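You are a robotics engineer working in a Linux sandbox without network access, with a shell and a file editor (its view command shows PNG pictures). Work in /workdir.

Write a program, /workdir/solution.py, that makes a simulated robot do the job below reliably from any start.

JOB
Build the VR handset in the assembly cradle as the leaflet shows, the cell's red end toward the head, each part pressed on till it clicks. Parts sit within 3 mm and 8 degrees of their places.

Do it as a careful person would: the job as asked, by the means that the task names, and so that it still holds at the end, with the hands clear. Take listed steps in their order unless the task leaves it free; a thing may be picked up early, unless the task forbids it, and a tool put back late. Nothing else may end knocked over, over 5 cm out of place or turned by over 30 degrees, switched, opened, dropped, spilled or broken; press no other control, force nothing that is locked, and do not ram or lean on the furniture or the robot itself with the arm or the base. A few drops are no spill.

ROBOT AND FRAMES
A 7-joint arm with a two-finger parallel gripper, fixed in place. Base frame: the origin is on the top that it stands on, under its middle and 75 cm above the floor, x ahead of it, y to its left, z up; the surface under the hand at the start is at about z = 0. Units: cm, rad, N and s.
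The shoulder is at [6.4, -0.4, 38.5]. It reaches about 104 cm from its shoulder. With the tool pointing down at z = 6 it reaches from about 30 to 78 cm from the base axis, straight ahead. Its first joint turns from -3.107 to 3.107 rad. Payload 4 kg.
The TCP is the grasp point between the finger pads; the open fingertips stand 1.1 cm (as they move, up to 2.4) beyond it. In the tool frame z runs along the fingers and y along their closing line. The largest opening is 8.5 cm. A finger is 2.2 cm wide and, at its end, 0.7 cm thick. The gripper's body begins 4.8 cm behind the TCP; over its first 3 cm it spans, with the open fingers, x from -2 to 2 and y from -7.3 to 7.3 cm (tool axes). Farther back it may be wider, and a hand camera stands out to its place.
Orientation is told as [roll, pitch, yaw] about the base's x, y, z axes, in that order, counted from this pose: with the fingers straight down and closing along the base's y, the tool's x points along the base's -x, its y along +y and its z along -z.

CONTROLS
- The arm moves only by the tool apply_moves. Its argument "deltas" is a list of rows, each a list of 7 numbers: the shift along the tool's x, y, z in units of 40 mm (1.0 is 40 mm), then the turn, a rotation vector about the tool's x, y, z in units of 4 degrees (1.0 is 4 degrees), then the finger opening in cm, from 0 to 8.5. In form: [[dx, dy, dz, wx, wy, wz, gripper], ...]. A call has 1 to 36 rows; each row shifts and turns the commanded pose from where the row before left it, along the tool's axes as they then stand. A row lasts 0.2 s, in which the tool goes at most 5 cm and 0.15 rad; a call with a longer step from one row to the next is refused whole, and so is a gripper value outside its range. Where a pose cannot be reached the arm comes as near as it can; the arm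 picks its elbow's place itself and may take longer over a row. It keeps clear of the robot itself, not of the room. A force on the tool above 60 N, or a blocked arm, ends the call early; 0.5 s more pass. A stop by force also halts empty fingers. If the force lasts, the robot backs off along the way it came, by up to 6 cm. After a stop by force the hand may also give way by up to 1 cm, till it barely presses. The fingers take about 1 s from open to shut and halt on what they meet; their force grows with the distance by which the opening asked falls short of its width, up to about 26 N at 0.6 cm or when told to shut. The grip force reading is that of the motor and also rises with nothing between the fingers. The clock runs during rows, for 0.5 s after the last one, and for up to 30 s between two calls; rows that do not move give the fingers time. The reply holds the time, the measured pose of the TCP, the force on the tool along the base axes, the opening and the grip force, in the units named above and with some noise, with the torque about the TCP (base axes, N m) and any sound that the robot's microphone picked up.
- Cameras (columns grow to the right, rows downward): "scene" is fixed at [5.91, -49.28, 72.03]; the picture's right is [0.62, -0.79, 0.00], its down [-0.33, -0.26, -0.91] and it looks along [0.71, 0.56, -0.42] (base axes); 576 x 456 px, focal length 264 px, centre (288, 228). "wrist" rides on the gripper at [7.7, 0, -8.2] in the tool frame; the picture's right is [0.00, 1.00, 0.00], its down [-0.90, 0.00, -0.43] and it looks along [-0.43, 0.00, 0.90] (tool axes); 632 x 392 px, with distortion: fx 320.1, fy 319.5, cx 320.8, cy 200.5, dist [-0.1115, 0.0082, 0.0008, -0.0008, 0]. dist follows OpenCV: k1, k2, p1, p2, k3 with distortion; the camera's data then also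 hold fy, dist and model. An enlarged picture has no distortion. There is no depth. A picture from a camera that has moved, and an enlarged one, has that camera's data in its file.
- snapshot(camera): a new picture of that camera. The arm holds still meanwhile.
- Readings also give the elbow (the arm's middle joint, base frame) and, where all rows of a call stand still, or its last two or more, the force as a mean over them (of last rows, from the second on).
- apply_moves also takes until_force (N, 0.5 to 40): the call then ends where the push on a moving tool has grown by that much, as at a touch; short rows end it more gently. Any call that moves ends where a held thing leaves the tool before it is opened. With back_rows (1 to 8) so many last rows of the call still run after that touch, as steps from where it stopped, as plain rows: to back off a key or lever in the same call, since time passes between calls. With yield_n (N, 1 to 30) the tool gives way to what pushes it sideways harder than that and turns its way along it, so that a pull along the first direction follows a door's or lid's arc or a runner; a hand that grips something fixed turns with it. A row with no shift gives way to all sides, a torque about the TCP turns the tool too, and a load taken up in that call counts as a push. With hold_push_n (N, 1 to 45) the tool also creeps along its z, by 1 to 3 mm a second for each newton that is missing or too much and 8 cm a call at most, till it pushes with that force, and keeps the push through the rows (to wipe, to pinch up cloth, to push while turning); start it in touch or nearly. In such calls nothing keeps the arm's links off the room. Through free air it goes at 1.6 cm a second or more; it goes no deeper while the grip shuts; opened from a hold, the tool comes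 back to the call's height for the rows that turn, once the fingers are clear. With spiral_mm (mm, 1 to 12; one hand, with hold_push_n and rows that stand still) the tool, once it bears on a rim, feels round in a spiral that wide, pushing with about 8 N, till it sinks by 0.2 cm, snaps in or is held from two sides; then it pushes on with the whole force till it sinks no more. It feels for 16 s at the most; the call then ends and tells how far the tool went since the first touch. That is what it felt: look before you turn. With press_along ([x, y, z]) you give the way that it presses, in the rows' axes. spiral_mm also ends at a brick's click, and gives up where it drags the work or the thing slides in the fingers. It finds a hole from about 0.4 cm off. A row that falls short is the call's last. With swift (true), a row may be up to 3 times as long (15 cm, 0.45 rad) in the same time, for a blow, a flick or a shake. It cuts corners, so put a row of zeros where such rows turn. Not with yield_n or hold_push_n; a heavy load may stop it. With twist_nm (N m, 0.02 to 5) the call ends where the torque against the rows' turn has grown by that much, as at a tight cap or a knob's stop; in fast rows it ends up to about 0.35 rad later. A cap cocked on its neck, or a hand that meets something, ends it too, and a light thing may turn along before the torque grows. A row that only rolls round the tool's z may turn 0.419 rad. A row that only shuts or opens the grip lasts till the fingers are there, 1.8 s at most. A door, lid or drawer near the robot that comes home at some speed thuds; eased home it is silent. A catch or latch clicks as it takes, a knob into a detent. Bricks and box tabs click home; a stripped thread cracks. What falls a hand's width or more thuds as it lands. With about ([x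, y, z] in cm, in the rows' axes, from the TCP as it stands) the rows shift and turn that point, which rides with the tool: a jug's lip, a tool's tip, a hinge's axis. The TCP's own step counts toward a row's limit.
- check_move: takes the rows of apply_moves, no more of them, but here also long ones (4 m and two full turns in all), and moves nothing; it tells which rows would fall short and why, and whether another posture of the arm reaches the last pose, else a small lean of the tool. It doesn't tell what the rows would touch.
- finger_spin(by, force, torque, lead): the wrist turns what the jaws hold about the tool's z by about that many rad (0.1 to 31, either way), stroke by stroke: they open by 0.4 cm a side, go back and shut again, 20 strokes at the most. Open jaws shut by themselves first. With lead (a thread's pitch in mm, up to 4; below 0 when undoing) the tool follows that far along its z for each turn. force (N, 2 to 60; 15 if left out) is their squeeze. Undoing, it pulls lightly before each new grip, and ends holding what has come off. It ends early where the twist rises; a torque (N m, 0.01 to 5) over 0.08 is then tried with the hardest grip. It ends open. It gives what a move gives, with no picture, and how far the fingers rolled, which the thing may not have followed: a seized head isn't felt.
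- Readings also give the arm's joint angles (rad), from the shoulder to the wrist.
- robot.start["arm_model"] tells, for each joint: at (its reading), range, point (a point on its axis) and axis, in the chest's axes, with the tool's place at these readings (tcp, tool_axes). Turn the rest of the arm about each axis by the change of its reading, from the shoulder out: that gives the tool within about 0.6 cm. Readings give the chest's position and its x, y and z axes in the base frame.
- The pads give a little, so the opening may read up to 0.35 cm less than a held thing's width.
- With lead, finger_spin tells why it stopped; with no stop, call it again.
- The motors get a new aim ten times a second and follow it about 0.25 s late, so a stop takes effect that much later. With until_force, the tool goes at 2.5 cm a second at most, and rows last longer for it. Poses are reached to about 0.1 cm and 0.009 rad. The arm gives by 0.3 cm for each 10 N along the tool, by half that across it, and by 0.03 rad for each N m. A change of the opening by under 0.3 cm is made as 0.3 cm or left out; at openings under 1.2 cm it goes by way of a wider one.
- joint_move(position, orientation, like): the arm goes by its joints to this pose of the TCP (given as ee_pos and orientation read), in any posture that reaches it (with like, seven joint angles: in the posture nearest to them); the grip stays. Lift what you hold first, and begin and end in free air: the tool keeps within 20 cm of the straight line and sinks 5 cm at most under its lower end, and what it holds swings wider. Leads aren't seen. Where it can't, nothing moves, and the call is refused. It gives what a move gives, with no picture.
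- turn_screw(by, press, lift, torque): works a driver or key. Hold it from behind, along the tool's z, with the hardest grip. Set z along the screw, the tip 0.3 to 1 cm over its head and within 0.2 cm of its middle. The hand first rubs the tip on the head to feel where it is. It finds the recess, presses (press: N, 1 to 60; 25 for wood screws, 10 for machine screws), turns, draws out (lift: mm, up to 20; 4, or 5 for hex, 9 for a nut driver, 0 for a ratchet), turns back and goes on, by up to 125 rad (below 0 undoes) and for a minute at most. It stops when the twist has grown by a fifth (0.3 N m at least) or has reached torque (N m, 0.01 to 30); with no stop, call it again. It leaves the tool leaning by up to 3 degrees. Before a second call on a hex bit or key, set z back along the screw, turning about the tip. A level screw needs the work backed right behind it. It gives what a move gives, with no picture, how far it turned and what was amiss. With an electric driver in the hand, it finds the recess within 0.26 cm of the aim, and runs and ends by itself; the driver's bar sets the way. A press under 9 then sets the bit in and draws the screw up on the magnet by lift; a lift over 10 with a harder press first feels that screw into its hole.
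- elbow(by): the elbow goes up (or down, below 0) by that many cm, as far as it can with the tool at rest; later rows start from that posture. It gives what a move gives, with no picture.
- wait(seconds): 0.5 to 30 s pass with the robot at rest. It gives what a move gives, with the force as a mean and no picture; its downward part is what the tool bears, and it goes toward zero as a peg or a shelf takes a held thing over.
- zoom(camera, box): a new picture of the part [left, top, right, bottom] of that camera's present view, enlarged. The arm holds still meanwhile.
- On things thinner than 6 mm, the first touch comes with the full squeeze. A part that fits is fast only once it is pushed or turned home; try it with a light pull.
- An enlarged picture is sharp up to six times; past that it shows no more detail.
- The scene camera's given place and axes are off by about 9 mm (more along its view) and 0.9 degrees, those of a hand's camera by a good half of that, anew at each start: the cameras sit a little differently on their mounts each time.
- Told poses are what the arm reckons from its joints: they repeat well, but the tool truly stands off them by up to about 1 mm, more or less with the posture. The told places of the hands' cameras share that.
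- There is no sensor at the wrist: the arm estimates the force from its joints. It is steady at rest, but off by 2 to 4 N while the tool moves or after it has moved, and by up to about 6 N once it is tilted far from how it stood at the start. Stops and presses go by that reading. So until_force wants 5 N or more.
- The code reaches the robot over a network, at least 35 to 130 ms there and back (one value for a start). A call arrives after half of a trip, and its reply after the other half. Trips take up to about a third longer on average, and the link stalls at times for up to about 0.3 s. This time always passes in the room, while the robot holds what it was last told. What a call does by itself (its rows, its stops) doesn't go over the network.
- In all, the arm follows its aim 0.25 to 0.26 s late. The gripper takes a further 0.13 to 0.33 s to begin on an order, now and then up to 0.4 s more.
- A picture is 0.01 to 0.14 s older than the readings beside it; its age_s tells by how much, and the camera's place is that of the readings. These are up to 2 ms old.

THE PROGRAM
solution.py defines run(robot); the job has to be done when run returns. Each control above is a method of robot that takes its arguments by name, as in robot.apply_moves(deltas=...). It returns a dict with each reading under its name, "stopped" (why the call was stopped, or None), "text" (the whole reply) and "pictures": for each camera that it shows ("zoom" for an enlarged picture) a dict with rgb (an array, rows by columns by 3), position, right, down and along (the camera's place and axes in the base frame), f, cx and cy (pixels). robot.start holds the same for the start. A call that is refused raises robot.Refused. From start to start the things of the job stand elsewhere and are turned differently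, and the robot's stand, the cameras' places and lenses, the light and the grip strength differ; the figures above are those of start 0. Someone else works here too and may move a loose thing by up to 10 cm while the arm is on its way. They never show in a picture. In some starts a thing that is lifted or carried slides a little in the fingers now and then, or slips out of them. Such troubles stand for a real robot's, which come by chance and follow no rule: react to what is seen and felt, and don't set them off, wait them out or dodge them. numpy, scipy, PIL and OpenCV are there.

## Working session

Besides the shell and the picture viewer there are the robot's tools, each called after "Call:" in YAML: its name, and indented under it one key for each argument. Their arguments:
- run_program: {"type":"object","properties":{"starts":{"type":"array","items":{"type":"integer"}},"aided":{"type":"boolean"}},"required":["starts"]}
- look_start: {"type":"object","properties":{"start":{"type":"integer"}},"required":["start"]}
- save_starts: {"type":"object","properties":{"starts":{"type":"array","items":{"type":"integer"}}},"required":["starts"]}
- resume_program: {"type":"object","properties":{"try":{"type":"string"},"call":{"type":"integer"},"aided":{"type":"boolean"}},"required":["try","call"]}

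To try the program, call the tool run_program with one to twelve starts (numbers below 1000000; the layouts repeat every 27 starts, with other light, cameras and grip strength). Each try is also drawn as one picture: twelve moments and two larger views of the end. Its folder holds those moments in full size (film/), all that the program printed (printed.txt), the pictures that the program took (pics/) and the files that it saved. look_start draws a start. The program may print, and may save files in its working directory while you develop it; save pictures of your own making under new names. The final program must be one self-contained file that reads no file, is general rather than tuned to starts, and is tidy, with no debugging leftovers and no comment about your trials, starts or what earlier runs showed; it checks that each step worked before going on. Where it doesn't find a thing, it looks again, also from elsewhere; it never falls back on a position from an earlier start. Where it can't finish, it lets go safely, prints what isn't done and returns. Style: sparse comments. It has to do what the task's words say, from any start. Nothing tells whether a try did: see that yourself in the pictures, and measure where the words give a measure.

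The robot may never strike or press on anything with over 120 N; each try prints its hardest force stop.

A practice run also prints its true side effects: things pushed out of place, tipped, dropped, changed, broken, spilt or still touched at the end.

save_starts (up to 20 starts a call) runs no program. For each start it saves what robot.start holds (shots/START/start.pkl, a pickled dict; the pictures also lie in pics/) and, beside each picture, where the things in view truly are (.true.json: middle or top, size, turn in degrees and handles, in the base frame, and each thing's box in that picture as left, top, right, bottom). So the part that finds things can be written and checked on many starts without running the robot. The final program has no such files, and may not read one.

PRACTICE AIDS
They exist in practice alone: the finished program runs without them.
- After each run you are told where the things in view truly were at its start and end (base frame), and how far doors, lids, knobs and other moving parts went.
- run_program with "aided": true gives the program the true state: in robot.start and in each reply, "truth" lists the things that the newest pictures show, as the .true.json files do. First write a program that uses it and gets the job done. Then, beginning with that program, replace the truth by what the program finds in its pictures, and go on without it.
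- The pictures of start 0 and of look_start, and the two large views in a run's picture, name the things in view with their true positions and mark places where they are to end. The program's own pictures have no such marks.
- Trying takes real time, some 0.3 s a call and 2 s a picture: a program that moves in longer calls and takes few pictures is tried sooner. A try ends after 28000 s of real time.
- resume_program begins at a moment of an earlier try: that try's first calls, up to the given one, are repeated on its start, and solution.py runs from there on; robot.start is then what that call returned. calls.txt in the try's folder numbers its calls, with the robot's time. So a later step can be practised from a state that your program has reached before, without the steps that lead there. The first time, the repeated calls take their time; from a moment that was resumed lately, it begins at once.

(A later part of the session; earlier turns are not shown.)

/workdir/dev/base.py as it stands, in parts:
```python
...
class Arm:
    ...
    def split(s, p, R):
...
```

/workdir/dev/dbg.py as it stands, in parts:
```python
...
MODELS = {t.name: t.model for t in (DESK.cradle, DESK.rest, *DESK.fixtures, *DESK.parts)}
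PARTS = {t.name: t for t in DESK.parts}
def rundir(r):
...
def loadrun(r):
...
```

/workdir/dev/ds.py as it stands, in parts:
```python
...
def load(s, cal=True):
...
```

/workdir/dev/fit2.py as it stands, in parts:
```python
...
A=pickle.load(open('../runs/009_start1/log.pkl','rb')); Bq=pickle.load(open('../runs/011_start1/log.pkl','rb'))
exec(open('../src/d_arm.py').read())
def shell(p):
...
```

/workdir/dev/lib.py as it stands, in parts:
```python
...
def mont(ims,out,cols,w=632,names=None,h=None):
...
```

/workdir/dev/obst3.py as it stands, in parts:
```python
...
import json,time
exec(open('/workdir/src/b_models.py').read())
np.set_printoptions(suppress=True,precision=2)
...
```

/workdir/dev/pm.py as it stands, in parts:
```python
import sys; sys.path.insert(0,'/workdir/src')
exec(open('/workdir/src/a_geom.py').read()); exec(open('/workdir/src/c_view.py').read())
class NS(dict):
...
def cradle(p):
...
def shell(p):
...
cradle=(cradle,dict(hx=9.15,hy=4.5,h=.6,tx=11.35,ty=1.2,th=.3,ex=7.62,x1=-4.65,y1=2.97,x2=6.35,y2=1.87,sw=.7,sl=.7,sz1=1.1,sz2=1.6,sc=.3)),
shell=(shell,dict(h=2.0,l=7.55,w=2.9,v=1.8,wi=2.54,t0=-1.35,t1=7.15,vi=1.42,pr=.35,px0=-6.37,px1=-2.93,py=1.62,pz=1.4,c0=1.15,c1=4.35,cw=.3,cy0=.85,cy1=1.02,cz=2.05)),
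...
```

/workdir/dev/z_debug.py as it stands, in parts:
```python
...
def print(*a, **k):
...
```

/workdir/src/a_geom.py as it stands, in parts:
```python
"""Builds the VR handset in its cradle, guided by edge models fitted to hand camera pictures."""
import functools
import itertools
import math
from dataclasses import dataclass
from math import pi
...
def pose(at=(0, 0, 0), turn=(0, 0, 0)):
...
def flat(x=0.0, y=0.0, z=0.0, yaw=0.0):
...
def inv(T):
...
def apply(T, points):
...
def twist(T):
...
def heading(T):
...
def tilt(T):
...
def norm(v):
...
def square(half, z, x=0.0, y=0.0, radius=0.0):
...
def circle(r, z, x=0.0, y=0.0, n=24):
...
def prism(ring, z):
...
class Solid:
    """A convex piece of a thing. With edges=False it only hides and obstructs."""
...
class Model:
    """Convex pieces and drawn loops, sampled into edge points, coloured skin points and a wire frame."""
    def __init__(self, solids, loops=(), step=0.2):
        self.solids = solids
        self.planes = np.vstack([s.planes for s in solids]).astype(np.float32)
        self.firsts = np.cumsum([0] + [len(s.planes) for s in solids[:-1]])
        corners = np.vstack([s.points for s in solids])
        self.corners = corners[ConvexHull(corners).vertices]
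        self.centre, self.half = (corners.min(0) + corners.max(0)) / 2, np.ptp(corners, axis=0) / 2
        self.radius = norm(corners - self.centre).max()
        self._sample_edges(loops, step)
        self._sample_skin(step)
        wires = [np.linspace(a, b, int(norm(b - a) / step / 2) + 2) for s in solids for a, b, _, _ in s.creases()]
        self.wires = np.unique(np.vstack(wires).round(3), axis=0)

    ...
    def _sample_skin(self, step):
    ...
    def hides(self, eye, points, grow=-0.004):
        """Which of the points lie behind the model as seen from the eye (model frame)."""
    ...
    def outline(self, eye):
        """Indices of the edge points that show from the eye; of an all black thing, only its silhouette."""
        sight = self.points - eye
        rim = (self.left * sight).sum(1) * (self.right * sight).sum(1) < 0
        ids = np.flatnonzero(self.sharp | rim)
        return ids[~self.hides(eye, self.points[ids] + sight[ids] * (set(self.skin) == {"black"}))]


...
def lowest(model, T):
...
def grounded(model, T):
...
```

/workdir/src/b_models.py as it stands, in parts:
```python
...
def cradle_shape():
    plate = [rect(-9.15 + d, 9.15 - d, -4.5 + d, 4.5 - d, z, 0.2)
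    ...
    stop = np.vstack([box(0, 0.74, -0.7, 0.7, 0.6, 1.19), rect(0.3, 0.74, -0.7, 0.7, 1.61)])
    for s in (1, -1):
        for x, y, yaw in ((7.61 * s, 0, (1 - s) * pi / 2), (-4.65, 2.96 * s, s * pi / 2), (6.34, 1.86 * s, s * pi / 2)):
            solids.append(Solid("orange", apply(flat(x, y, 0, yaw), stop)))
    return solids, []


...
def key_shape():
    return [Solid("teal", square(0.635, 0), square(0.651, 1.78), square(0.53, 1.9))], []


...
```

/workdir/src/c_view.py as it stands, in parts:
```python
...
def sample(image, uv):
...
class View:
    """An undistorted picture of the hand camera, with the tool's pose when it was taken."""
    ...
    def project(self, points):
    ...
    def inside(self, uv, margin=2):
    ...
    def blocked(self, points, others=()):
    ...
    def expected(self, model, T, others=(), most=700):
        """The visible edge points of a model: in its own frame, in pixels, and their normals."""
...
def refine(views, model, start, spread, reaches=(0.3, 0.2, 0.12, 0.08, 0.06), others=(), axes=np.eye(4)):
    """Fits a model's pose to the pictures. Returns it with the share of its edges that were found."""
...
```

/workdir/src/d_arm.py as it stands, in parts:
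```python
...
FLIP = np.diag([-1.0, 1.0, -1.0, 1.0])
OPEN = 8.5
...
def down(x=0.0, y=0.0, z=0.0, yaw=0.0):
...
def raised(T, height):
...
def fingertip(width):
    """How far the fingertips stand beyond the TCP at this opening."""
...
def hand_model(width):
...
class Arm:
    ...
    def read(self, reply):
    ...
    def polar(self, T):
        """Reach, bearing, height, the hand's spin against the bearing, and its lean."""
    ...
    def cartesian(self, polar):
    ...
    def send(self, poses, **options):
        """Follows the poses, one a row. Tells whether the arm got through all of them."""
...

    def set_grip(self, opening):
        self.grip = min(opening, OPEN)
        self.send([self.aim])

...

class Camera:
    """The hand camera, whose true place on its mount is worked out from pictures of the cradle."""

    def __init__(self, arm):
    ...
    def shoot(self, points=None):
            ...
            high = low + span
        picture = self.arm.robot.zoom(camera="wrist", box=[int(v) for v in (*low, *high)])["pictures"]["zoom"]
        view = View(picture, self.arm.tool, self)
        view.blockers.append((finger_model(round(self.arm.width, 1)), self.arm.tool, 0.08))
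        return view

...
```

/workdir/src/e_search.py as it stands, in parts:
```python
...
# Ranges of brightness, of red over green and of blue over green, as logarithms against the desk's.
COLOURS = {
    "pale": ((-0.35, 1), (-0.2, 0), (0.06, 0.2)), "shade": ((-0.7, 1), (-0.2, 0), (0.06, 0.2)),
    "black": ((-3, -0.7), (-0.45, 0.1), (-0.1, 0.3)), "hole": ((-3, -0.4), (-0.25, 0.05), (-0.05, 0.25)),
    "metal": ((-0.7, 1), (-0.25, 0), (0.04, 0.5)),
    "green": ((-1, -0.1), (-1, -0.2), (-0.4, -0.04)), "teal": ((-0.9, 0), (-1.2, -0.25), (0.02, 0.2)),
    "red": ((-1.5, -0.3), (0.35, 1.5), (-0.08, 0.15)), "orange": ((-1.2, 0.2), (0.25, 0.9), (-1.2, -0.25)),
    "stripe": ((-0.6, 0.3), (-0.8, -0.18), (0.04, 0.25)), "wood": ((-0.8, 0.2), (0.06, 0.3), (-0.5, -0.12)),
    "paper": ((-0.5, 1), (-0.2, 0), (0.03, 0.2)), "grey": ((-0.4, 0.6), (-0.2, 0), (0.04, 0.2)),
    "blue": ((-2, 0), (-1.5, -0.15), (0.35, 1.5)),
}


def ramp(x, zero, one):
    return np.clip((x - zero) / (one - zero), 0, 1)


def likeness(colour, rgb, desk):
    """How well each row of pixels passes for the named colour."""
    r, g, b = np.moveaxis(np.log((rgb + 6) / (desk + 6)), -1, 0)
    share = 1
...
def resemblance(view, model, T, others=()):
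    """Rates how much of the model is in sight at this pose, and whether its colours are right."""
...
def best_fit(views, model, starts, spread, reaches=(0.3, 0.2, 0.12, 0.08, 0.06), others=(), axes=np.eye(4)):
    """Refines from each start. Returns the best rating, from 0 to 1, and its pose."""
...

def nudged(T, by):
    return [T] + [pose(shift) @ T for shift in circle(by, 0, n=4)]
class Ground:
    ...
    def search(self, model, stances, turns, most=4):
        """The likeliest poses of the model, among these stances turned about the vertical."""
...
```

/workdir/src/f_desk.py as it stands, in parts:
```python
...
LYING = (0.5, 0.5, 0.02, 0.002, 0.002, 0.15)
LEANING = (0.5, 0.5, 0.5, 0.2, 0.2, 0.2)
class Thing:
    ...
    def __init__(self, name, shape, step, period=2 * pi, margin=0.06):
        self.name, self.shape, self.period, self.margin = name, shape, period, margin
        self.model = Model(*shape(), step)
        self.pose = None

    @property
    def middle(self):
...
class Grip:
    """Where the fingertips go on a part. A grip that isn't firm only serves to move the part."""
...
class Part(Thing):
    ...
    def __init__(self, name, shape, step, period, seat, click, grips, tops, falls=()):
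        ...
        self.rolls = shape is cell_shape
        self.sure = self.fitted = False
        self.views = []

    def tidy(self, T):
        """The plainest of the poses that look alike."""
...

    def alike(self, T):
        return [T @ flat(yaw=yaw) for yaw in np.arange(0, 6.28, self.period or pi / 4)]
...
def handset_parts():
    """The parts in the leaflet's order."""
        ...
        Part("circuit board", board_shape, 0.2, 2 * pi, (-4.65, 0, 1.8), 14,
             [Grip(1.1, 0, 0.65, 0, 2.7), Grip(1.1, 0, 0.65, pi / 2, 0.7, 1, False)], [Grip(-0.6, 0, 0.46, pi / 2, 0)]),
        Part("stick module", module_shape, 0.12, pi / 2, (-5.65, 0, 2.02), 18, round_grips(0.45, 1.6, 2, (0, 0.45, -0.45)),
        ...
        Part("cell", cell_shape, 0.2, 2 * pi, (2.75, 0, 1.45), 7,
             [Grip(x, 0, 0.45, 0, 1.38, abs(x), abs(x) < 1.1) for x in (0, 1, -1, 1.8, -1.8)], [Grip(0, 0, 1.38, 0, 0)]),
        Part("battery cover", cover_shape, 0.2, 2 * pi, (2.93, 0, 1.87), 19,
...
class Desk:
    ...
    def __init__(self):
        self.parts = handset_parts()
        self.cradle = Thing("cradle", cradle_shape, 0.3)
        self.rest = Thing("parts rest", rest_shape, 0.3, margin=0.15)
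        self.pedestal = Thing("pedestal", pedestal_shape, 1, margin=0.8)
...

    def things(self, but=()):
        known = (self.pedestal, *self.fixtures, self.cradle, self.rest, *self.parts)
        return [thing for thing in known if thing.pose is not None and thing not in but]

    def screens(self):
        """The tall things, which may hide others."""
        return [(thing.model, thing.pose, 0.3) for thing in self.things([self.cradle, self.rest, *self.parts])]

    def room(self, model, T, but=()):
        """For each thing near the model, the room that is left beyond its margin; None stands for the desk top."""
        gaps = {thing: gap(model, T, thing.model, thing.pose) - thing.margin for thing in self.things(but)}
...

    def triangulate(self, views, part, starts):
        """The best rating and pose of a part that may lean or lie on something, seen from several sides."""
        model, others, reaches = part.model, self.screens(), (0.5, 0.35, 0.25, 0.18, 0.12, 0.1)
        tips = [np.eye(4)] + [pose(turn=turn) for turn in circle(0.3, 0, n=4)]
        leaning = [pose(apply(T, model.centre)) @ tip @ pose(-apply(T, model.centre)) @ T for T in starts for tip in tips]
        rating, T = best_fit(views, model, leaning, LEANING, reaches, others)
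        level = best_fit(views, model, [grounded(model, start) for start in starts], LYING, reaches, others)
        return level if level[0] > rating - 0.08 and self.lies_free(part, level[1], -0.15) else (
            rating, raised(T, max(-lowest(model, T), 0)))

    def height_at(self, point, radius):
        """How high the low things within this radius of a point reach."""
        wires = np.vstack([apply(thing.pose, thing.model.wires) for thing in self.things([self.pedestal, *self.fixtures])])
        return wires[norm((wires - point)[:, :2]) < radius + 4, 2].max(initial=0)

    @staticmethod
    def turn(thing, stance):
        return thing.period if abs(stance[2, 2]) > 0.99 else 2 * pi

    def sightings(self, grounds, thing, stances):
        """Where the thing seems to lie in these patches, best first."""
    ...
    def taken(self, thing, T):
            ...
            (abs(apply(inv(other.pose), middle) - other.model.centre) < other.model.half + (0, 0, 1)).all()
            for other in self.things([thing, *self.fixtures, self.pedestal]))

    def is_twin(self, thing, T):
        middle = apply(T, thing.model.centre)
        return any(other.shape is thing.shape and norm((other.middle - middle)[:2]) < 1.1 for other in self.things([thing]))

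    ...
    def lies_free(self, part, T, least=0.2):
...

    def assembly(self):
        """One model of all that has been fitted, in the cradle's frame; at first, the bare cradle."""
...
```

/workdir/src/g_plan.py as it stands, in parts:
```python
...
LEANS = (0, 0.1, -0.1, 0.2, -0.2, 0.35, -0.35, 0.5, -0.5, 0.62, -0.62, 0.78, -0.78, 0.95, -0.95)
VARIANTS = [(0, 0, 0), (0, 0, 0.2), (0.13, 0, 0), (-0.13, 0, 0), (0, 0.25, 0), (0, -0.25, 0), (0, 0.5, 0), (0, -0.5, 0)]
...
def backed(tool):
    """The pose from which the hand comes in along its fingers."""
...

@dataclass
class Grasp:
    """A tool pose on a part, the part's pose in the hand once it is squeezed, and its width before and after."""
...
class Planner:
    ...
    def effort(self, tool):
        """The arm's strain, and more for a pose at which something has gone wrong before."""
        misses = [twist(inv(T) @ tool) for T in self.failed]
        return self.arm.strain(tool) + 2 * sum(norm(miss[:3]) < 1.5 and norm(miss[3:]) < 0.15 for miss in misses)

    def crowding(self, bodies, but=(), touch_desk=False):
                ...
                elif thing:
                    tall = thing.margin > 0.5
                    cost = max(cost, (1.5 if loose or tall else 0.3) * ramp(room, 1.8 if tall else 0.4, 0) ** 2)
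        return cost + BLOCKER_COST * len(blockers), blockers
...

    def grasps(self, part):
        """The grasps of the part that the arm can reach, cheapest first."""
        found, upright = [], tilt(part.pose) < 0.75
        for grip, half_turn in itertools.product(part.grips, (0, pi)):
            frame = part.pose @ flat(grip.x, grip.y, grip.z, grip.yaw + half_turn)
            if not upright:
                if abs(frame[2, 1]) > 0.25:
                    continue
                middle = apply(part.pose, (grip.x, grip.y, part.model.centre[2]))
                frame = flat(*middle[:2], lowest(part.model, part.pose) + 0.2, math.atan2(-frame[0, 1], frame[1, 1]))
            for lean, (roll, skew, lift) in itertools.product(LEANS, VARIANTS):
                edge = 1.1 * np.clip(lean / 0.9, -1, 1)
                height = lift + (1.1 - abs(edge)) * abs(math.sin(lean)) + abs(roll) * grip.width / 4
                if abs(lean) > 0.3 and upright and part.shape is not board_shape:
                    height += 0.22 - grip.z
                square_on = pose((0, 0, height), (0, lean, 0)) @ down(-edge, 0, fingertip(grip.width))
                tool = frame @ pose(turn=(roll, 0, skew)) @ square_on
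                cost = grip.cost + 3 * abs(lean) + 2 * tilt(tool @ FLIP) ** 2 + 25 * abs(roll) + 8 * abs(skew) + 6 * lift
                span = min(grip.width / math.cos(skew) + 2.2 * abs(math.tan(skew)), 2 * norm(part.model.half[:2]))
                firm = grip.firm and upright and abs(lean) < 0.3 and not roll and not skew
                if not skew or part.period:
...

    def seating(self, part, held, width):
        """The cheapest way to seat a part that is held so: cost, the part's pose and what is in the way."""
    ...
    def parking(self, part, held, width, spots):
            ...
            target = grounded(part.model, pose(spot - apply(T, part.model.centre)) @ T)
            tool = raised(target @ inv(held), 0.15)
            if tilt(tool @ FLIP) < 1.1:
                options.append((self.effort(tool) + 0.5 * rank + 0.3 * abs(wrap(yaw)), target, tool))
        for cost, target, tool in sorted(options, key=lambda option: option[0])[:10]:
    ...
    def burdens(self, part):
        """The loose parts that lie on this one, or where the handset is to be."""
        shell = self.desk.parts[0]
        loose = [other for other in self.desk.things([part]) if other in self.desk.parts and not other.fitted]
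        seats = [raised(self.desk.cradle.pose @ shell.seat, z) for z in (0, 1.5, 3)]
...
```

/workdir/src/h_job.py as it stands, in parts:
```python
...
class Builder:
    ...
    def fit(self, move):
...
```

```bash
cd /workdir && grep " at \[" runs/023_start60/trace.txt | cut -c1-120 | head -24; grep -n "elbow" runs/023_start60/calls.txt | head; sed -n 1,8p runs/023_start60/calls.txt; python3 -c "
import pickle;s=pickle.load(open('/workdir/shots/0/start.pkl','rb'));print(s['arm_model'])"
```

```text
  67 look at [31.12  0.85 10.15  0.19 -0.    0.  ] j [ 0.42  0.76 -0.59  2.29  1.15  0.44 -0.94]
  70 look at [26.55  1.44 10.96  0.13 -0.04  0.3 ] j [ 0.9   0.92 -0.85  2.15  0.87  0.87 -0.81]
  78 pick at [49.83 -0.57  6.48 -0.15 -0.    0.  ] j [-0.81  0.97 -0.4   1.66  0.57  0.64 -0.62]
  88 fit at [31.73  0.08  6.49 -0.86  0.   -0.  ] j [ 0.04  0.77 -0.05  2.29  0.47  0.08 -1.33]
  101 pick at [32.47  0.87  6.84  0.16  0.03 -0.2 ] j [ 1.08  0.8   0.35  2.47  0.77 -0.41 -0.59]
  112 fit at [29.91  0.16  8.01  2.2   0.16  0.12] j [ 0.3   0.78  0.4   2.23  2.21 -0.52  0.12]
  117 let_go at [37.48 -0.6   6.19  1.39  0.19 -0.04] j [-0.32  0.91  0.63  2.14  1.8  -0.7  -0.34]
  126 look at [37.85 -0.54 30.71  1.59  0.    0.  ] j [ 0.28  0.44  1.14  1.9   2.69 -1.1  -1.05]
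  128 look at [37.98 -0.66 10.    1.71 -0.    0.  ] j [-0.17  0.81  0.71  2.1   2.16 -0.6  -0.5 ]
  139 pick at [37.68 -0.59  6.72  1.38  0.   -0.  ] j [ 0.2   1.34  1.36  2.13  1.66 -1.27 -0.46]
  154 fit at [29.74  0.16  7.85  2.19 -0.   -0.01] j [ 0.19  0.72  0.04  2.37  2.71 -0.06 -0.52]
  158 let_go at [37.56 -0.59  6.06  1.39  0.   -0.  ] j [-0.34  0.83  0.37  2.12  2.25 -0.35 -0.9 ]
  166 look at [37.78 -0.54 30.76  1.59  0.01 -0.  ] j [ 0.08  0.34  0.82  1.9   2.85 -1.03 -1.23]
  169 look at [37.9  -0.66 10.06  1.71  0.    0.  ] j [-0.34  0.74  0.46  2.1   2.41 -0.47 -0.73]
  171 pick at [37.51 -0.6   6.63  1.38  0.    0.  ] j [-0.29  0.83  0.43  2.11  2.23 -0.4  -0.88]
  180 fit at [29.77  0.17  7.82  2.19 -0.   -0.  ] j [ 0.21  0.72  0.07  2.36  2.53 -0.07 -0.35]
  211 pick at [40.43  0.11  6.43  0.95  0.28 -0.2 ] j [ 0.65  1.33  1.26  2.2   1.41 -1.48 -0.53]
  225 park at [39.83 -0.37  5.8  -0.41 -0.14 -0.32] j [ 0.09  0.89  0.43  2.33  0.38 -0.34 -1.01]
  235 pick at [40.54 -0.37  6.47 -0.41 -0.   -0.  ] j [-0.29  0.82  0.11  2.01 -0.25  0.33 -0.18]
  244 fit at [28.49  0.22  7.88 -1.    0.    0.  ] j [ 0.24  0.71  0.02  2.4  -0.48  0.04 -0.51]
  262 pick at [28.39  0.59  6.97  1.47 -0.   -0.01] j [ 0.61  0.75  0.03  2.41  0.75 -0.03  0.72]
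  273 fit at [30.54  0.18  8.81 -0.96 -0.   -0.  ] j [ 0.25  0.69  0.09  2.33 -0.47  0.13 -0.49]
  290 pick at [27.26  1.45  6.93  0.61 -0.06  0.09] j [1.51 0.75 0.   2.35 0.39 0.14 0.17]
  300 fit at [28.59  0.14  8.82  0.65 -0.06  0.08] j [0.2  0.69 0.01 2.32 0.25 0.22 0.34]
66:66 143.5 s elbow
106:106 213.9 s elbow
285:285 534.9 s elbow
1 0.1 s snapshot
2 1.8 s apply_moves
3 7.4 s apply_moves
4 7.5 s zoom
5 7.8 s zoom
6 14.4 s apply_moves
7 14.5 s zoom
8 14.6 s zoom
{'at': [0.77109, 0.43773, -0.15516, 1.81706, 0.0836, 0.89291, 2.17695], 'range': [[-3.05433, 3.05433], [-2.19911, 2.19911], [-3.05433, 3.05433], [0.03491, 2.53073], [-3.05433, 3.05433], [-2.04204, 2.04204], [-3.05433, 3.05433]], 'point': [[6.0, 0.0, -12.83], [6.37, -0.39, 0.0], [13.22, 5.37, 19.06], [19.11, 11.98, 38.15], [27.85, 25.71, 25.12], [32.54, 32.5, 18.48], [32.52, 32.52, 1.74]], 'axis': [[0.0, 0.0, 1.0], [-0.6969, 0.7172, 0.0], [-0.304, -0.2955, -0.9057], [-0.7889, 0.611, 0.0655], [-0.4437, -0.6402, 0.6271], [-0.8216, 0.57, 0.0005], [0.0003, -0.0005, 1.0]], 'slides': [False, False, False, False, False, False, False], 'tcp': [32.52, 32.53, -12.47], 'tool_axes': [[-1.0, 0.0003, 0.0003], [0.0003, 1.0, 0.0005], [-0.0003, 0.0005, -1.0]]}
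```

```bash
cd /workdir && cat > dev/t13.py <<'EOF'
exec(open('/workdir/dev/dbg.py').read().split("if __name__")[0])
import collections
S=collections.defaultdict(list); R=collections.defaultdict(list)
for s in sys.argv[1:]:
    vs,o,C=loadrun(s)
    for n,v in enumerate(vs[:-1]):
        if v.tag=='pick' and vs[n+1].tag in('align','park','in_hand') and v.fits:
            name,r,T=v.fits[0]; m=MODELS[name]; name=name.split()[-1]
            T,sup=refine([v],m,T,LYING,(0.08,0.06)); res=resemblance(v,m,T); R[name].append((sup,res,sup*res))
            eye=apply(inv(T),v.eye)
            for c,skin in m.skin.items():
                p=apply(T,skin[~m.hides(eye,skin)]); uv=v.project(p[~v.blocked(p)]); uv=uv[v.inside(uv)]
                if len(uv)>3:
                    rgb=sample(v.smooth,uv[None]); r_,g,b=np.log((rgb[0]+6)/(o.desk+6)).T
                    S[name,c].append((np.median(g),np.median(r_-g),np.median(b-g),likeness(c,rgb,o.desk)[0]))
    print(s,o.desk.round(),end='; ')
print()
for k,a in S.items(): a=np.array(a); print(k,len(a),'min',a.min(0),'max',a.max(0)[:3],COLOURS[k[1]])
for k,a in R.items(): a=np.array(a); print(k,'min',a.min(0),'med',np.median(a,axis=0))
EOF
python3 dev/t13.py 54 55 56 57 58 59 60 61 62 63 65 66 67
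```

```text
54 [113. 117. 109.]; 55 [113. 120. 123.]; 56 [135. 138. 128.]; 57 [118. 126. 127.]; 58 [80. 86. 85.]; 59 [135. 139. 138.]; 60 [148. 162. 165.]; 61 [124. 126. 121.]; 62 [114. 120. 120.]; 63 [107. 120. 126.]; 65 [ 97. 103. 110.]; 66 [156. 160. 155.]; 67 [ 87.  98. 103.]; 
('shell', 'shade') 13 min [-0.6  -0.1   0.08  1.  ] max [-0.28 -0.05  0.13] ((-0.7, 1), (-0.2, 0), (0.06, 0.2))
('shell', 'pale') 13 min [-0.41 -0.09  0.06  0.95] max [-0.16 -0.03  0.12] ((-0.35, 1), (-0.2, 0), (0.06, 0.2))
('board', 'green') 16 min [-0.87 -0.72 -0.28  0.41] max [-0.27 -0.24  0.03] ((-1, -0.1), (-1, -0.2), (-0.4, -0.04))
('board', 'black') 16 min [-1.36 -0.23  0.02  1.  ] max [-0.94 -0.15  0.12] ((-3, -0.7), (-0.45, 0.1), (-0.1, 0.3))
('board', 'shade') 16 min [-0.45 -0.08 -0.    0.49] max [-0.    0.01  0.08] ((-0.7, 1), (-0.2, 0), (0.06, 0.2))
('module', 'metal') 13 min [-0.97 -0.1   0.02  0.64] max [0.23 0.   0.13] ((-0.7, 1), (-0.25, 0), (0.04, 0.5))
('module', 'black') 13 min [-1.47 -0.16  0.1   1.  ] max [-1.06 -0.08  0.18] ((-3, -0.7), (-0.45, 0.1), (-0.1, 0.3))
('key', 'teal') 23 min [-1.27 -0.85 -0.01  0.68] max [-0.54 -0.3   0.12] ((-0.9, 0), (-1.2, -0.25), (0.02, 0.2))
('plate', 'pale') 11 min [-0.08 -0.14  0.08  1.  ] max [ 0.16 -0.08  0.13] ((-0.35, 1), (-0.2, 0), (0.06, 0.2))
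('plate', 'hole') 11 min [-1.42 -0.09  0.02  1.  ] max [-0.98 -0.02  0.07] ((-3, -0.4), (-0.25, 0.05), (-0.05, 0.25))
('cap', 'black') 20 min [-1.54 -0.13  0.08  1.  ] max [-1.19 -0.07  0.15] ((-3, -0.7), (-0.45, 0.1), (-0.1, 0.3))
('cell', 'red') 15 min [-1.14  0.66 -0.04  1.  ] max [-0.8   0.87  0.09] ((-1.5, -0.3), (0.35, 1.5), (-0.08, 0.15))
('cell', 'black') 15 min [-1.49 -0.17  0.11  1.  ] max [-1.19 -0.04  0.24] ((-3, -0.7), (-0.45, 0.1), (-0.1, 0.3))
('cover', 'pale') 12 min [-0.04 -0.09  0.08  1.  ] max [ 0.24 -0.03  0.13] ((-0.35, 1), (-0.2, 0), (0.06, 0.2))
('cover', 'stripe') 12 min [-0.38 -0.59  0.1   1.  ] max [-0.06 -0.32  0.14] ((-0.6, 0.3), (-0.8, -0.18), (0.04, 0.25))
shell min [0.78 0.95 0.78] med [0.92 1.   0.92]
board min [0.77 0.41 0.34] med [0.86 0.83 0.7 ]
module min [0.83 0.64 0.58] med [0.92 0.8  0.71]
key min [0.83 0.68 0.57] med [0.89 1.   0.89]
plate min [0.92 1.   0.92] med [0.97 1.   0.97]
cap min [0.59 1.   0.59] med [0.93 1.   0.93]
cell min [0.77 1.   0.77] med [0.89 1.   0.89]
cover min [0.76 1.   0.76] med [0.91 1.   0.91]
```

```bash
cd /workdir && cat > dev/sub.py <<'EOF'
def sub(f,a,b):
    f='/workdir/'+f; s=open(f).read(); assert s.count(a)==1,(f,a,s.count(a)); open(f,'w').write(s.replace(a,b))
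def between(f,a,b,new):
    f='/workdir/'+f; s=open(f).read(); assert s.count(a)==1,(f,a,s.count(a)); i=s.index(a); j=s.index(b,i) if b else len(s); open(f,'w').write(s[:i]+new+s[j:])
EOF
python3 - <<'EOF'
exec(open('/workdir/dev/sub.py').read())
between('src/e_search.py','COLOURS = {','def ramp','''COLOURS = {
    "pale": ((-0.4, 1), (-0.2, 0), (0.06, 0.2)),
    "shade": ((-0.7, 1), (-0.2, 0.01), (0, 0.2)),
    "black": ((-3, -0.85), (-0.45, 0.1), (-0.1, 0.3)),
    "hole": ((-3, -0.4), (-0.6, 0.05), (-0.05, 0.25)),
    "metal": ((-1, 1), (-0.25, 0), (0.01, 0.5)),
    "green": ((-1, -0.1), (-1, -0.2), (-0.4, 0.04)),
    "teal": ((-1.3, 0), (-1.2, -0.25), (-0.01, 0.2)),
    "red": ((-1.5, -0.3), (0.35, 1.5), (-0.08, 0.15)),
    "orange": ((-1.2, 0.2), (0.25, 0.9), (-1.2, -0.25)),
    "stripe": ((-0.6, 0.3), (-0.8, -0.18), (0.04, 0.25)),
    "wood": ((-0.8, 0.2), (0.06, 0.3), (-0.5, -0.12)),
    "paper": ((-0.5, 1), (-0.2, 0), (0.03, 0.2)),
    "grey": ((-0.4, 0.6), (-0.2, 0), (0.04, 0.2)),
    "blue": ((-2, 0), (-1.5, -0.15), (0.35, 1.5)),
}


''')
sub('src/e_search.py','''def nudged(T, by):''','''def held_fit(view, model, held, width):
    """The rating and the pose in the hand of a gripped thing, by its edges alone, as it is in the hand's shadow."""
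    pinch = view.tool @ flat(z=fingertip(width) - 0.4)
    rest = inv(pinch) @ view.tool @ held
    spin = 0.02 if model.plain is False else 0.001

    def attempt(x, z, pitch, spread):
        T, support = refine([view], model, pinch @ pose((x, 0, z), (0, pitch, 0)) @ rest, spread, axes=view.tool)
        slip = twist(inv(pinch) @ T @ inv(rest))
        return support - 0.1 * norm(slip[:3]) - 0.4 * norm(slip[3:]), inv(view.tool) @ T

    fits = [attempt(x, 0, 0, (0.12, 0.05, 0.04, 0.005, 0.01, spin)) for x in (0, -0.15, 0.15)]
    if max(rating for rating, _ in fits) < 0.85:
        for x, z in itertools.product((0, -0.35, 0.35), (0, 0.45)):
            fits.append(attempt(x, z, 0, (0.3, 0.05, 0.3, 0.005, 0.01, spin)))
            fits += [attempt(x, z, pitch, (0.3, 0.05, 0.3, 0.005, 0.15, spin)) for pitch in (0, -0.25, 0.25)]
    return max(fits, key=lambda fit: fit[0])


def nudged(T, by):''')
sub('src/e_search.py','0.02 if model.plain is False else 0.001','0.001 if model.plain else 0.02')
sub('src/a_geom.py','sight[ids] * (set(self.skin) == {"black"}))]','sight[ids] * self.plain)]')
sub('src/a_geom.py','''        self._sample_skin(step)
''','''        self._sample_skin(step)
        self.plain = set(self.skin) == {"black"}
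''')
sub('src/f_desk.py','''    def alike(self, T):''','''    def squeezed(self, held, width):
        """The model as it looks between the fingers, which flatten the rubber cap."""
        if self.shape is not cap_shape:
            return self.model
        squash = inv(held) @ np.diag([1, np.clip(width / 1.78, 0.7, 1), 1, 1]) @ held
        return Model([Solid(solid.colour, apply(squash, solid.points)) for solid in self.model.solids], step=0.12)

    def alike(self, T):''')
EOF
cat > dev/t14.py <<'EOF'
exec(open('/workdir/dev/dbg.py').read().split("if __name__")[0])
import re, collections
rng=np.random.default_rng(0); R=collections.defaultdict(list); mode=sys.argv[1]
for s in sys.argv[2:]:
    vs,o,C=loadrun(s); tr=open(rundir(s)+'/trace.txt').read()
    for n,v in enumerate(vs):
        if v.tag in('align',) and vs[n-1].tag=='pick':
            name,r,T=v.fits[0]; p=PARTS[name]
            d=np.array([float(x) for x in re.search(rf'in_hand #{n} .* d \[(.*)\]',tr)[1].split()])/[1,1,1,57,57,57]
            H=inv(v.tool)@T@inv(pose(d[:3],d[3:])); m=p.squeezed(H,v.width)
            r0,H0=held_fit(v,m,H,v.width); e=twist(inv(H)@H0); row=[r0,norm(e[:2]),abs(e[2]),57*norm(e[3:])]
            if mode!='none':
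                P=flat(z=fingertip(v.width)-0.4)
                S=pose((rng.uniform(-.3,.3),0,-rng.uniform(0,.5)),(0,rng.uniform(-.25,.25)*(mode=='pitch'),0))
                r1,H1=held_fit(v,m,P@S@inv(P)@H0,v.width); e=twist(inv(H0)@H1); row=[r1,norm(e[:2]),abs(e[2]),57*norm(e[3:])]
            R[name.split()[-1]].append(row)
            if row[1]>0.15 or row[3]>3: print('  bad',s,n,name,round(r0,2),np.array(row))
for k,a in R.items(): a=np.array(a); print(k,len(a),'rating min %.2f'%a[:,0].min(),'med',np.median(a,axis=0),'max',a.max(0)[1:])
EOF
S="55 56 57 58 59 60 61 62 63 65 66 67"; (python3 dev/t14.py none $S > /tmp/a.txt &  python3 dev/t14.py pitch $S > /tmp/b.txt; wait); cat /tmp/a.txt /tmp/b.txt
```

```text
  bad 56 41 thumb cap 0.92 [0.92 0.18 0.2  0.04]
  bad 57 45 thumb cap 0.92 [0.92 0.01 0.12 4.88]
  bad 60 40 second key 0.87 [0.87 0.17 0.07 0.51]
  bad 67 30 second key 0.94 [0.94 0.16 0.16 1.68]
shell 12 rating min 0.75 med [0.88 0.04 0.03 0.2 ] max [0.08 0.05 0.52]
board 14 rating min 0.73 med [0.79 0.05 0.01 0.32] max [0.1  0.11 0.61]
module 12 rating min 0.84 med [0.88 0.05 0.02 0.17] max [0.07 0.16 0.67]
key 22 rating min 0.66 med [0.89 0.05 0.02 0.31] max [0.17 0.21 1.68]
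plate 11 rating min 0.78 med [0.89 0.03 0.03 0.14] max [0.06 0.08 0.37]
cap 13 rating min 0.83 med [0.92 0.07 0.11 0.04] max [0.18 0.27 4.88]
cell 10 rating min 0.72 med [0.84 0.05 0.07 1.19] max [0.09 0.11 1.67]
cover 10 rating min 0.84 med [0.88 0.07 0.04 0.25] max [0.12 0.08 0.59]
  bad 58 51 first key 0.86 [0.74 0.31 0.31 2.27]
  bad 60 37 first key 0.66 [0.68 0.48 0.46 4.09]
  bad 61 31 first key 0.77 [0.75 0.52 0.52 4.08]
  bad 62 28 first key 0.84 [0.78 0.18 0.19 1.12]
  bad 62 63 battery cover 0.93 [0.43 0.39 0.39 1.29]
  bad 67 42 battery cover 0.9 [0.54 0.17 0.12 1.95]
shell 12 rating min 0.51 med [0.79 0.   0.   0.05] max [0.04 0.11 1.33]
board 14 rating min 0.61 med [0.7  0.01 0.02 0.17] max [0.03 0.05 0.8 ]
module 12 rating min 0.71 med [0.82 0.02 0.03 0.25] max [0.14 0.17 0.69]
key 22 rating min 0.68 med [0.8  0.03 0.03 0.26] max [0.52 0.52 4.09]
plate 11 rating min 0.72 med [0.78 0.   0.   0.05] max [0.01 0.01 0.08]
cap 13 rating min 0.75 med [0.86 0.02 0.02 0.39] max [0.05 0.08 2.84]
cell 10 rating min 0.61 med [0.79 0.03 0.03 0.31] max [0.1  0.12 2.45]
cover 10 rating min 0.43 med [0.79 0.01 0.01 0.07] max [0.39 0.39 1.95]
```

```bash
cd /workdir && python3 - <<'EOF'
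exec(open('/workdir/dev/sub.py').read())
between('src/e_search.py','def held_fit','def nudged','''def held_fit(view, model, held, width):
    """The rating and the pose in the hand of a gripped thing; by edges alone, as it is in the hand's shadow."""
    pinch = view.tool @ flat(z=fingertip(width) - 0.4)
    rest = inv(pinch) @ view.tool @ held

    def attempt(x, z, pitch, sliding, turning):
        spread = (0.12, 0.05, 0.3 if sliding else 0.008, 0.005, 0.15 if turning else 0.008, 0.001 if model.plain else 0.02)
        T, support = refine([view], model, pinch @ pose((x, 0, z), (0, pitch, 0)) @ rest, spread, axes=view.tool)
        slip = twist(inv(pinch) @ T @ inv(rest))
        doubt = 0.03 * (sliding + turning) + norm(slip * (0.3, 0.3, 0.08 if slip[2] > 0 else 0.4, 0.4, 0.4, 0.4))
        return support - doubt, inv(view.tool) @ T

    fits = [attempt(x, 0, 0, False, False) for x in (0, -0.15, 0.15)]
    if max(rating for rating, _ in fits) < 0.88:
        for x, z in itertools.product((0, -0.3, 0.3), (0, 0.35, 0.7)):
            fits += [attempt(x, z, 0, True, False)] + [attempt(x, z, pitch, True, True) for pitch in (-0.2, 0, 0.2)]
    return max(fits, key=lambda fit: fit[0])


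''')
EOF
S="55 56 57 58 59 60 61 62 63 65 66 67"; (time python3 dev/t14.py none $S > /tmp/a.txt &  python3 dev/t14.py pitch $S > /tmp/b.txt; wait); cat /tmp/a.txt /tmp/b.txt; grep -h "align #" runs/02[23]*/trace.txt | awk '{printf "%s%s ", substr($4,1,1), $5}'
```

```text
  bad 56 41 thumb cap 0.81 [0.81 0.2  0.23 0.02]
  bad 57 45 thumb cap 0.85 [0.85 0.02 0.1  4.93]
shell 12 rating min 0.73 med [0.87 0.04 0.01 0.21] max [0.08 0.05 0.54]
board 14 rating min 0.72 med [0.78 0.05 0.   0.27] max [0.08 0.01 0.56]
module 12 rating min 0.77 med [0.86 0.04 0.   0.17] max [0.08 0.16 0.64]
key 22 rating min 0.65 med [0.85 0.04 0.   0.21] max [0.14 0.21 0.46]
plate 11 rating min 0.76 med [0.87 0.03 0.01 0.11] max [0.06 0.09 0.33]
cap 13 rating min 0.68 med [0.86 0.06 0.01 0.02] max [0.2  0.23 4.93]
cell 10 rating min 0.67 med [0.78 0.06 0.   0.39] max [0.08 0.11 1.65]
cover 10 rating min 0.81 med [0.84 0.07 0.04 0.22] max [0.12 0.08 0.59]
  bad 60 17 lower shell 0.73 [0.5  0.18 0.05 0.77]
  bad 60 37 first key 0.65 [0.57 0.45 0.42 5.26]
  bad 61 31 first key 0.76 [0.75 0.48 0.47 4.2 ]
  bad 62 28 first key 0.82 [0.73 0.19 0.19 1.61]
  bad 67 27 first key 0.84 [0.74 0.16 0.15 1.48]
  bad 67 30 second key 0.84 [0.83 0.2  0.2  1.59]
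  bad 67 36 thumb cap 0.68 [0.71 0.18 0.25 2.78]
shell 12 rating min 0.50 med [0.75 0.   0.01 0.07] max [0.18 0.05 0.77]
board 14 rating min 0.58 med [0.65 0.02 0.03 0.23] max [0.08 0.12 0.98]
module 12 rating min 0.68 med [0.76 0.02 0.04 0.21] max [0.08 0.12 0.87]
key 22 rating min 0.57 med [0.74 0.04 0.04 0.44] max [0.48 0.47 5.26]
plate 11 rating min 0.67 med [0.73 0.   0.   0.06] max [0.04 0.03 0.26]
cap 13 rating min 0.68 med [0.8  0.02 0.03 0.59] max [0.18 0.25 2.89]
cell 10 rating min 0.59 med [0.73 0.07 0.07 1.1 ] max [0.12 0.15 1.89]
cover 10 rating min 0.70 med [0.77 0.01 0.01 0.07] max [0.01 0.02 0.22]
c0.32 a0.80 a0.77 a0.78 a0.70 a0.72 a0.74 a0.78 a0.79 a0.75 a0.70 c0.49 c0.54 a0.81 a0.80 a0.75 a0.73 a0.66 a0.72 a0.12 a0.11 a0.29 a0.74 a0.72 a0.60 c0.65 a0.84 a0.79 a0.76 a0.72 a0.67 a0.75 a0.76 a0.84 a0.74 c0.47 a0.87 a0.79 a0.79 a0.76 a0.80 c0.75 a0.90 a0.85 a0.84 a0.76 a0.78 a0.87 a0.79 a0.80 c0.70 a0.84 a0.81 a0.78 a0.71 a0.66 a0.80 a0.81 a0.86 a0.69 c0.83 a0.90 a0.83 a0.80 a0.75 a0.79 a0.78 a0.84 a0.76 c0.35 a0.81 a0.78 a0.73 a0.75 a0.78 a0.73 a0.94 a0.56 c0.28 a0.87 a0.77 a0.77 a0.73 a0.73 a0.52 a0.50 a0.91 a0.73 c0.36 a0.82 a0.79 c0.76 a0.82 a0.79 a0.78 a0.40 a0.78 a0.81 a0.78 a0.73 c0.57 a0.83 a0.78 a0.74 a0.72 a0.82 a0.74 a0.76 a0.55 
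real	0m29.857s
user	0m28.363s
sys	0m1.293s
```

```bash
cd /workdir && cat > dev/t15.py <<'EOF'
exec(open('/workdir/dev/dbg.py').read().split("if __name__")[0])
x,r,h=map(float,sys.argv[1:4])
m=Model([Solid(None,prism(circle(r,0.28,s*x,0,12),h)) for s in(1,-1)],step=0.1)
ims=[]
for s,n in ((62,47),(62,39),(55,34),(62,55)):
    vs,o,C=loadrun(s); v=vs[n]; v.blockers=[]
    c=v.project(apply(C,[(-x,0,0.4)]))[0]; hh=v.f/norm(v.eye-apply(C,(-x,0,0)))*1.2; k=300/(2*hh)
    A=np.array([[k,0,150-k*c[0]],[0,k,150-k*c[1]]]); im=cv2.warpAffine(np.uint8(v.rgb),A,(300,300),flags=cv2.INTER_CUBIC)
    for u in v.expected(m,C)[1]: cv2.circle(im,tuple(((A[:,:2]@u+A[:,2])*16).astype(int)),20,(255,0,255),-1,cv2.LINE_AA,4)
    ims.append(im)
mont(ims,'/workdir/view/a.png',4,300,None,300)
EOF
rm -f view/a.png; python3 dev/t15.py 10.25 0.45 0.6
```

```text
(no output)
```

View /workdir/view/a.png

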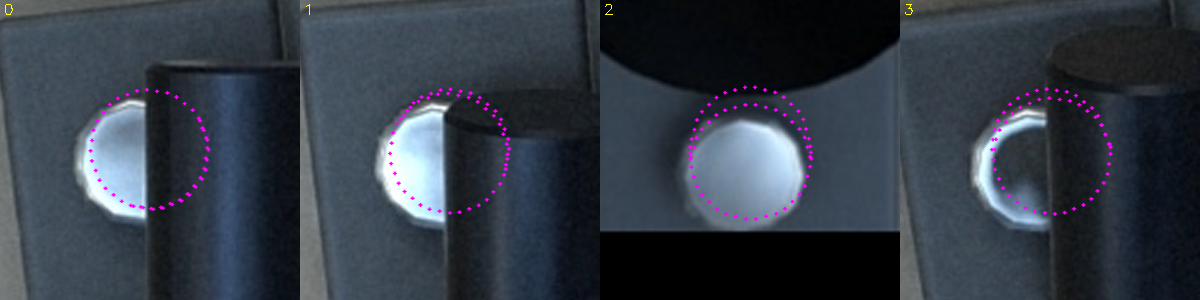

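```bash
cd /workdir && cp -r src /tmp/src_v1 && python3 - <<'EOF'
exec(open('/workdir/dev/sub.py').read())
# models
sub('src/b_models.py','''    for s in (1, -1):
        for x, y, yaw in ((7.61''','''    for s in (1, -1):
        solids.append(Solid(None, prism(circle(0.45, 0.28, 10.35 * s, 0, 8), 0.6), edges=False))
        for x, y, yaw in ((7.61''')
sub('src/b_models.py','''    return [Solid("teal", square(0.635, 0), square(0.651, 1.78), square(0.53, 1.9))], []''','''    socket = square(0.39, -0.005)
    body = Solid("teal", square(0.635, 0), square(0.651, 1.78), square(0.53, 1.9))
    return [body, Solid("hole", prism(socket, 0.1), edges=False)], [socket]''')
# arm
between('src/d_arm.py','    def set_grip(self','class Camera','''    def spiral(self, force):
        """Feels round for the hole under what is held, and pushes it in."""
        rows = [[0.0] * 6 + [self.grip]] * 2
        self.read(self.robot.apply_moves(deltas=rows, hold_push_n=force, spiral_mm=4, press_along=(-self.aim[2, :3]).tolist()))
        self.aim = self.tool

    def set_grip(self, opening):
        self.grip = min(opening, OPEN)
        self.send([self.aim])

    def raise_elbow(self):
        if abs(self.joints[2]) > 0.6:
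            self.read(self.robot.elbow(by=25))
            self.aim = self.tool

    def straight_wrist(self, bearing):
        """A pose in which the hand is in line with the forearm."""
        return self.cartesian((33.3, bearing, 20, self.polar(self.aim)[3], 0, -0.34))

    def unwind(self):
        """From such a pose, rolls the forearm back to the middle of its range."""
        _, bearing, _, spin, *_ = self.polar(self.aim)
        orientation = Rotation.from_matrix((self.aim @ FLIP)[:3, :3]).as_euler("xyz")
        with contextlib.suppress(self.robot.Refused):
            self.read(self.robot.joint_move(position=self.aim[:3, 3].tolist(), orientation=orientation.tolist(),
                                            like=[float(bearing), 0.3, 0, 2.5, 0, 0, float(spin)]))
            self.aim = self.tool


''')
sub('src/a_geom.py','import functools','import contextlib\nimport functools')
sub('src/d_arm.py','''        picture = self.arm.robot.zoom(camera="wrist", box=[int(v) for v in (*low, *high)])["pictures"]["zoom"]
        view = View(picture, self.arm.tool, self)''','''        reply = self.arm.robot.zoom(camera="wrist", box=[int(v) for v in (*low, *high)])
        self.arm.read(reply)
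        view = View(reply["pictures"]["zoom"], self.arm.tool, self)''')
# desk
sub('src/f_desk.py','''        self.model = Model(*shape(), step)
        self.pose = None
''','''        self.model = Model(*shape(), step)
        self.tall = self.model.half[2] > 3
        self.pose = None
''')
sub('src/f_desk.py','''        self.sure = self.fitted = False
''','''        self.sure = self.fitted = False
        self.presses = 0
''')
sub('src/f_desk.py','''             [Grip(1.1, 0, 0.65, 0, 2.7), Grip(1.1, 0, 0.65, pi / 2, 0.7, 1, False)], [Grip(-0.6, 0, 0.46, pi / 2, 0)]),''',
'''             [Grip(1.1, 0, 0.65, 0, 2.7), *(Grip(1.1, y, 0.65, pi / 2, 0.7, 1, False) for y in (1, -1))],
             [Grip(-0.6, 0, 0.46, pi / 2, 0)]),''')
sub('src/f_desk.py','Grip(x, 0, 0.45, 0, 1.38,','Grip(x, 0, 0.28, 0, 1.38,')
sub('src/f_desk.py','''        self.parts = handset_parts()
''','''        self.parts = handset_parts()
        self.shell = self.parts[0]
''')
between('src/f_desk.py','    def things(self','    def room(self','''    def things(self, but=()):
        loose = [part for part in self.parts[1:] if not part.fitted]
        known = (self.pedestal, *self.fixtures, self.cradle, self.rest, self.shell, *loose)
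        return [thing for thing in known if thing.pose is not None and thing not in but]

    def screens(self):
        """The tall things, which may hide others."""
        return [(thing.model, thing.pose, 0.3) for thing in self.things() if thing.tall]

''')
sub('src/f_desk.py','for thing in self.things([self.pedestal, *self.fixtures])])','for thing in self.things() if not thing.tall])')
between('src/f_desk.py','    def triangulate','    def height_at','''    def triangulate(self, views, part, starts):
        """The best rating and pose of a part that may lean or lie on something, seen from several sides."""
        model, others, reaches = part.model, self.screens(), (0.5, 0.35, 0.25, 0.18, 0.12, 0.1)

        def rocked(T):
            pivot = pose(apply(T, model.centre))
            tipped = [pivot @ pose(turn=turn) @ inv(pivot) @ T for turn in circle(0.3, 0, n=4)]
            rating, T = best_fit(views, model, [T, *tipped], LEANING, reaches, others)
            return rating - 0.06 * (tilt(part.tidy(T)) > 0.75), T

        rating, T = max(map(rocked, starts), key=lambda fit: fit[0])
        for _ in range(2):
            rating, T = max((rating, T), rocked(T), key=lambda fit: fit[0])
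        alike = [grounded(model, start) for start in starts if abs(tilt(start) - tilt(part.tidy(T))) < 0.3]
        level = best_fit(views, model, alike, LYING, reaches, others)
        if alike and level[0] > rating - 0.06 and self.lies_free(part, level[1], -0.15):
            return level
        return rating, raised(T, max(-lowest(model, T), 0))

''')
sub('src/f_desk.py','''            for other in self.things([thing, *self.fixtures, self.pedestal]))''','''            for other in self.things([thing]) if not other.tall)''')
sub('src/f_desk.py','''        return any(other.shape is thing.shape and norm((other.middle - middle)[:2]) < 1.1 for other in self.things([thing]))''',
'''        twins = [part for part in self.parts if part.shape is thing.shape and part is not thing and part.pose is not None]
        return any(norm((twin.middle - middle)[:2]) < 1.1 for twin in twins)''')
between('src/f_desk.py','    def assembly(self',None,'''    def seat_under(self, part):
        """The part's seat, if it lies in it."""
        for seat in part.alike(self.cradle.pose @ part.seat):
            miss = inv(seat) @ part.pose
            most = (0.35, 1.0, 0.2) if part.click else (0.22, 0.2, 0.025)
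            if norm(miss[:2, 3]) < most[0] and miss[2, 3] < most[1] and tilt(miss) < most[2]:
                if abs(heading(miss)) < most[2] or not part.period:
                    return seat
        return None

    def join(self, part, seat):
        """Counts the part as fitted, and from now on as one piece with the shell."""
        part.fitted, part.pose = True, seat
        solids, loops = self.shell.shape()
        for other in self.parts[1:]:
            if other.fitted:
                place, (own_solids, own_loops) = inv(self.shell.seat) @ other.seat, other.shape()
                solids += [Solid(None, apply(place, solid.points), edges=solid.edges) for solid in own_solids]
                loops += [apply(place, loop) for loop in own_loops]
        self.shell.model = Model(solids, loops, 0.17)
''')
# planner
sub('src/g_plan.py','2 * sum(norm(miss[:3]) < 1.5','4 * sum(norm(miss[:3]) < 1.5')
sub('src/g_plan.py','''                    tall = thing.margin > 0.5
                    cost = max(cost, (1.5 if loose or tall else 0.3) * ramp(room, 1.8 if tall else 0.4, 0) ** 2)''','''                    weight = 1.5 if loose or thing.tall else 0.3
                    cost = max(cost, weight * ramp(room, 1.8 if thing.tall else 0.4, 0) ** 2)''')
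between('src/g_plan.py','    def grasps(self','    def seating','''    def grasps(self, part):
        """The grasps of the part that the arm can reach, cheapest first."""
        found, upright = [], tilt(part.pose) < 0.75
        for (grip, frame), lean, (roll, skew, lift) in itertools.product(grip_frames(part), LEANS, VARIANTS):
            if skew and not part.period:
                continue
            edge = 1.1 * np.clip(lean / 0.9, -1, 1)
            height = lift + (1.1 - abs(edge)) * abs(math.sin(lean)) + abs(roll) * grip.width / 4
            if abs(lean) > 0.3 and upright and part.shape is not board_shape:
                height += 0.22 - grip.z
            square_on = pose((0, 0, height), (0, lean, 0)) @ down(-edge, 0, fingertip(grip.width))
            tool = frame @ pose(turn=(roll, 0, skew)) @ square_on
            cost = grip.cost + 3 * abs(lean) + 2 * tilt(tool @ FLIP) ** 2 + 25 * abs(roll) + 8 * abs(skew) + 6 * lift
            cost += max(self.effort(tool), self.effort(backed(tool)))
            span = min(grip.width / math.cos(skew) + 2.2 * abs(math.tan(skew)), 2 * norm(part.model.half[:2]))
            firm = grip.firm and upright and abs(lean) < 0.3 and not roll and not skew
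            found.append(Grasp(tool, inv(frame @ square_on) @ part.pose, span, grip.width, firm, cost))
        return sorted((grasp for grasp in found if grasp.cost < math.inf), key=lambda grasp: grasp.cost)

''')
sub('src/g_plan.py','''@dataclass
class Grasp:''','''def grip_frames(part):
    """Each grip with the frame of its fingertips. A fallen part is also taken off centre, to be stood up."""
    for grip, half_turn in itertools.product(part.grips, (0, pi)):
        frame = part.pose @ flat(grip.x, grip.y, grip.z, grip.yaw + half_turn)
        if tilt(part.pose) < 0.75:
            yield grip, frame
        elif abs(frame[2, 1]) < 0.25:
            middle = apply(part.pose, (grip.x, grip.y, part.model.centre[2]))
            frame = flat(*middle[:2], lowest(part.model, part.pose) + 0.16, math.atan2(-frame[0, 1], frame[1, 1]))
            along = apply(inv(frame) @ part.pose, part.model.corners)[:, 0]
            for shift in sorted({0, max(along.min() + 1.58, 0), min(along.max() - 1.58, 0)}):
                yield replace(grip, cost=grip.cost + 0.3 * abs(shift)), frame @ flat(shift)


@dataclass
class Grasp:''')
sub('src/a_geom.py','from dataclasses import dataclass','from dataclasses import dataclass, replace')
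sub('src/g_plan.py','''            tool = raised(target @ inv(held), 0.15)
            if tilt(tool @ FLIP) < 1.1:
''','''            tool = target @ inv(held)
            drop = max(0.15, 0.12 - lowest(hand_model(round(width, 1)), tool))
            tool = raised(tool, drop)
            if tilt(tool @ FLIP) < 1.1 and drop < (1 if tilt(target) > 0.5 else 0.16):
''')
sub('src/g_plan.py','''        shell = self.desk.parts[0]
''','''        shell = self.desk.shell
''')
EOF
sed -n '/def burdens/,/def is_clear/p' src/g_plan.py
```

```text
    def burdens(self, part):
        """The loose parts that lie on this one, or where the handset is to be."""
        shell = self.desk.shell
        loose = [other for other in self.desk.things([part]) if other in self.desk.parts and not other.fitted]
        seats = [raised(self.desk.cradle.pose @ shell.seat, z) for z in (0, 1.5, 3)]
        return [other for other in loose
                if min(gap(shell.model, T, other.model, other.pose) for T in seats) < 0.4
                or min(gap(part.model, raised(part.pose, z), other.model, other.pose) for z in (0.6, 1.2)) < -0.04
                and other.middle[2] > other.model.centre[2] + 0.3]

    def is_clear(self, poses, bodies, ends, but):
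```

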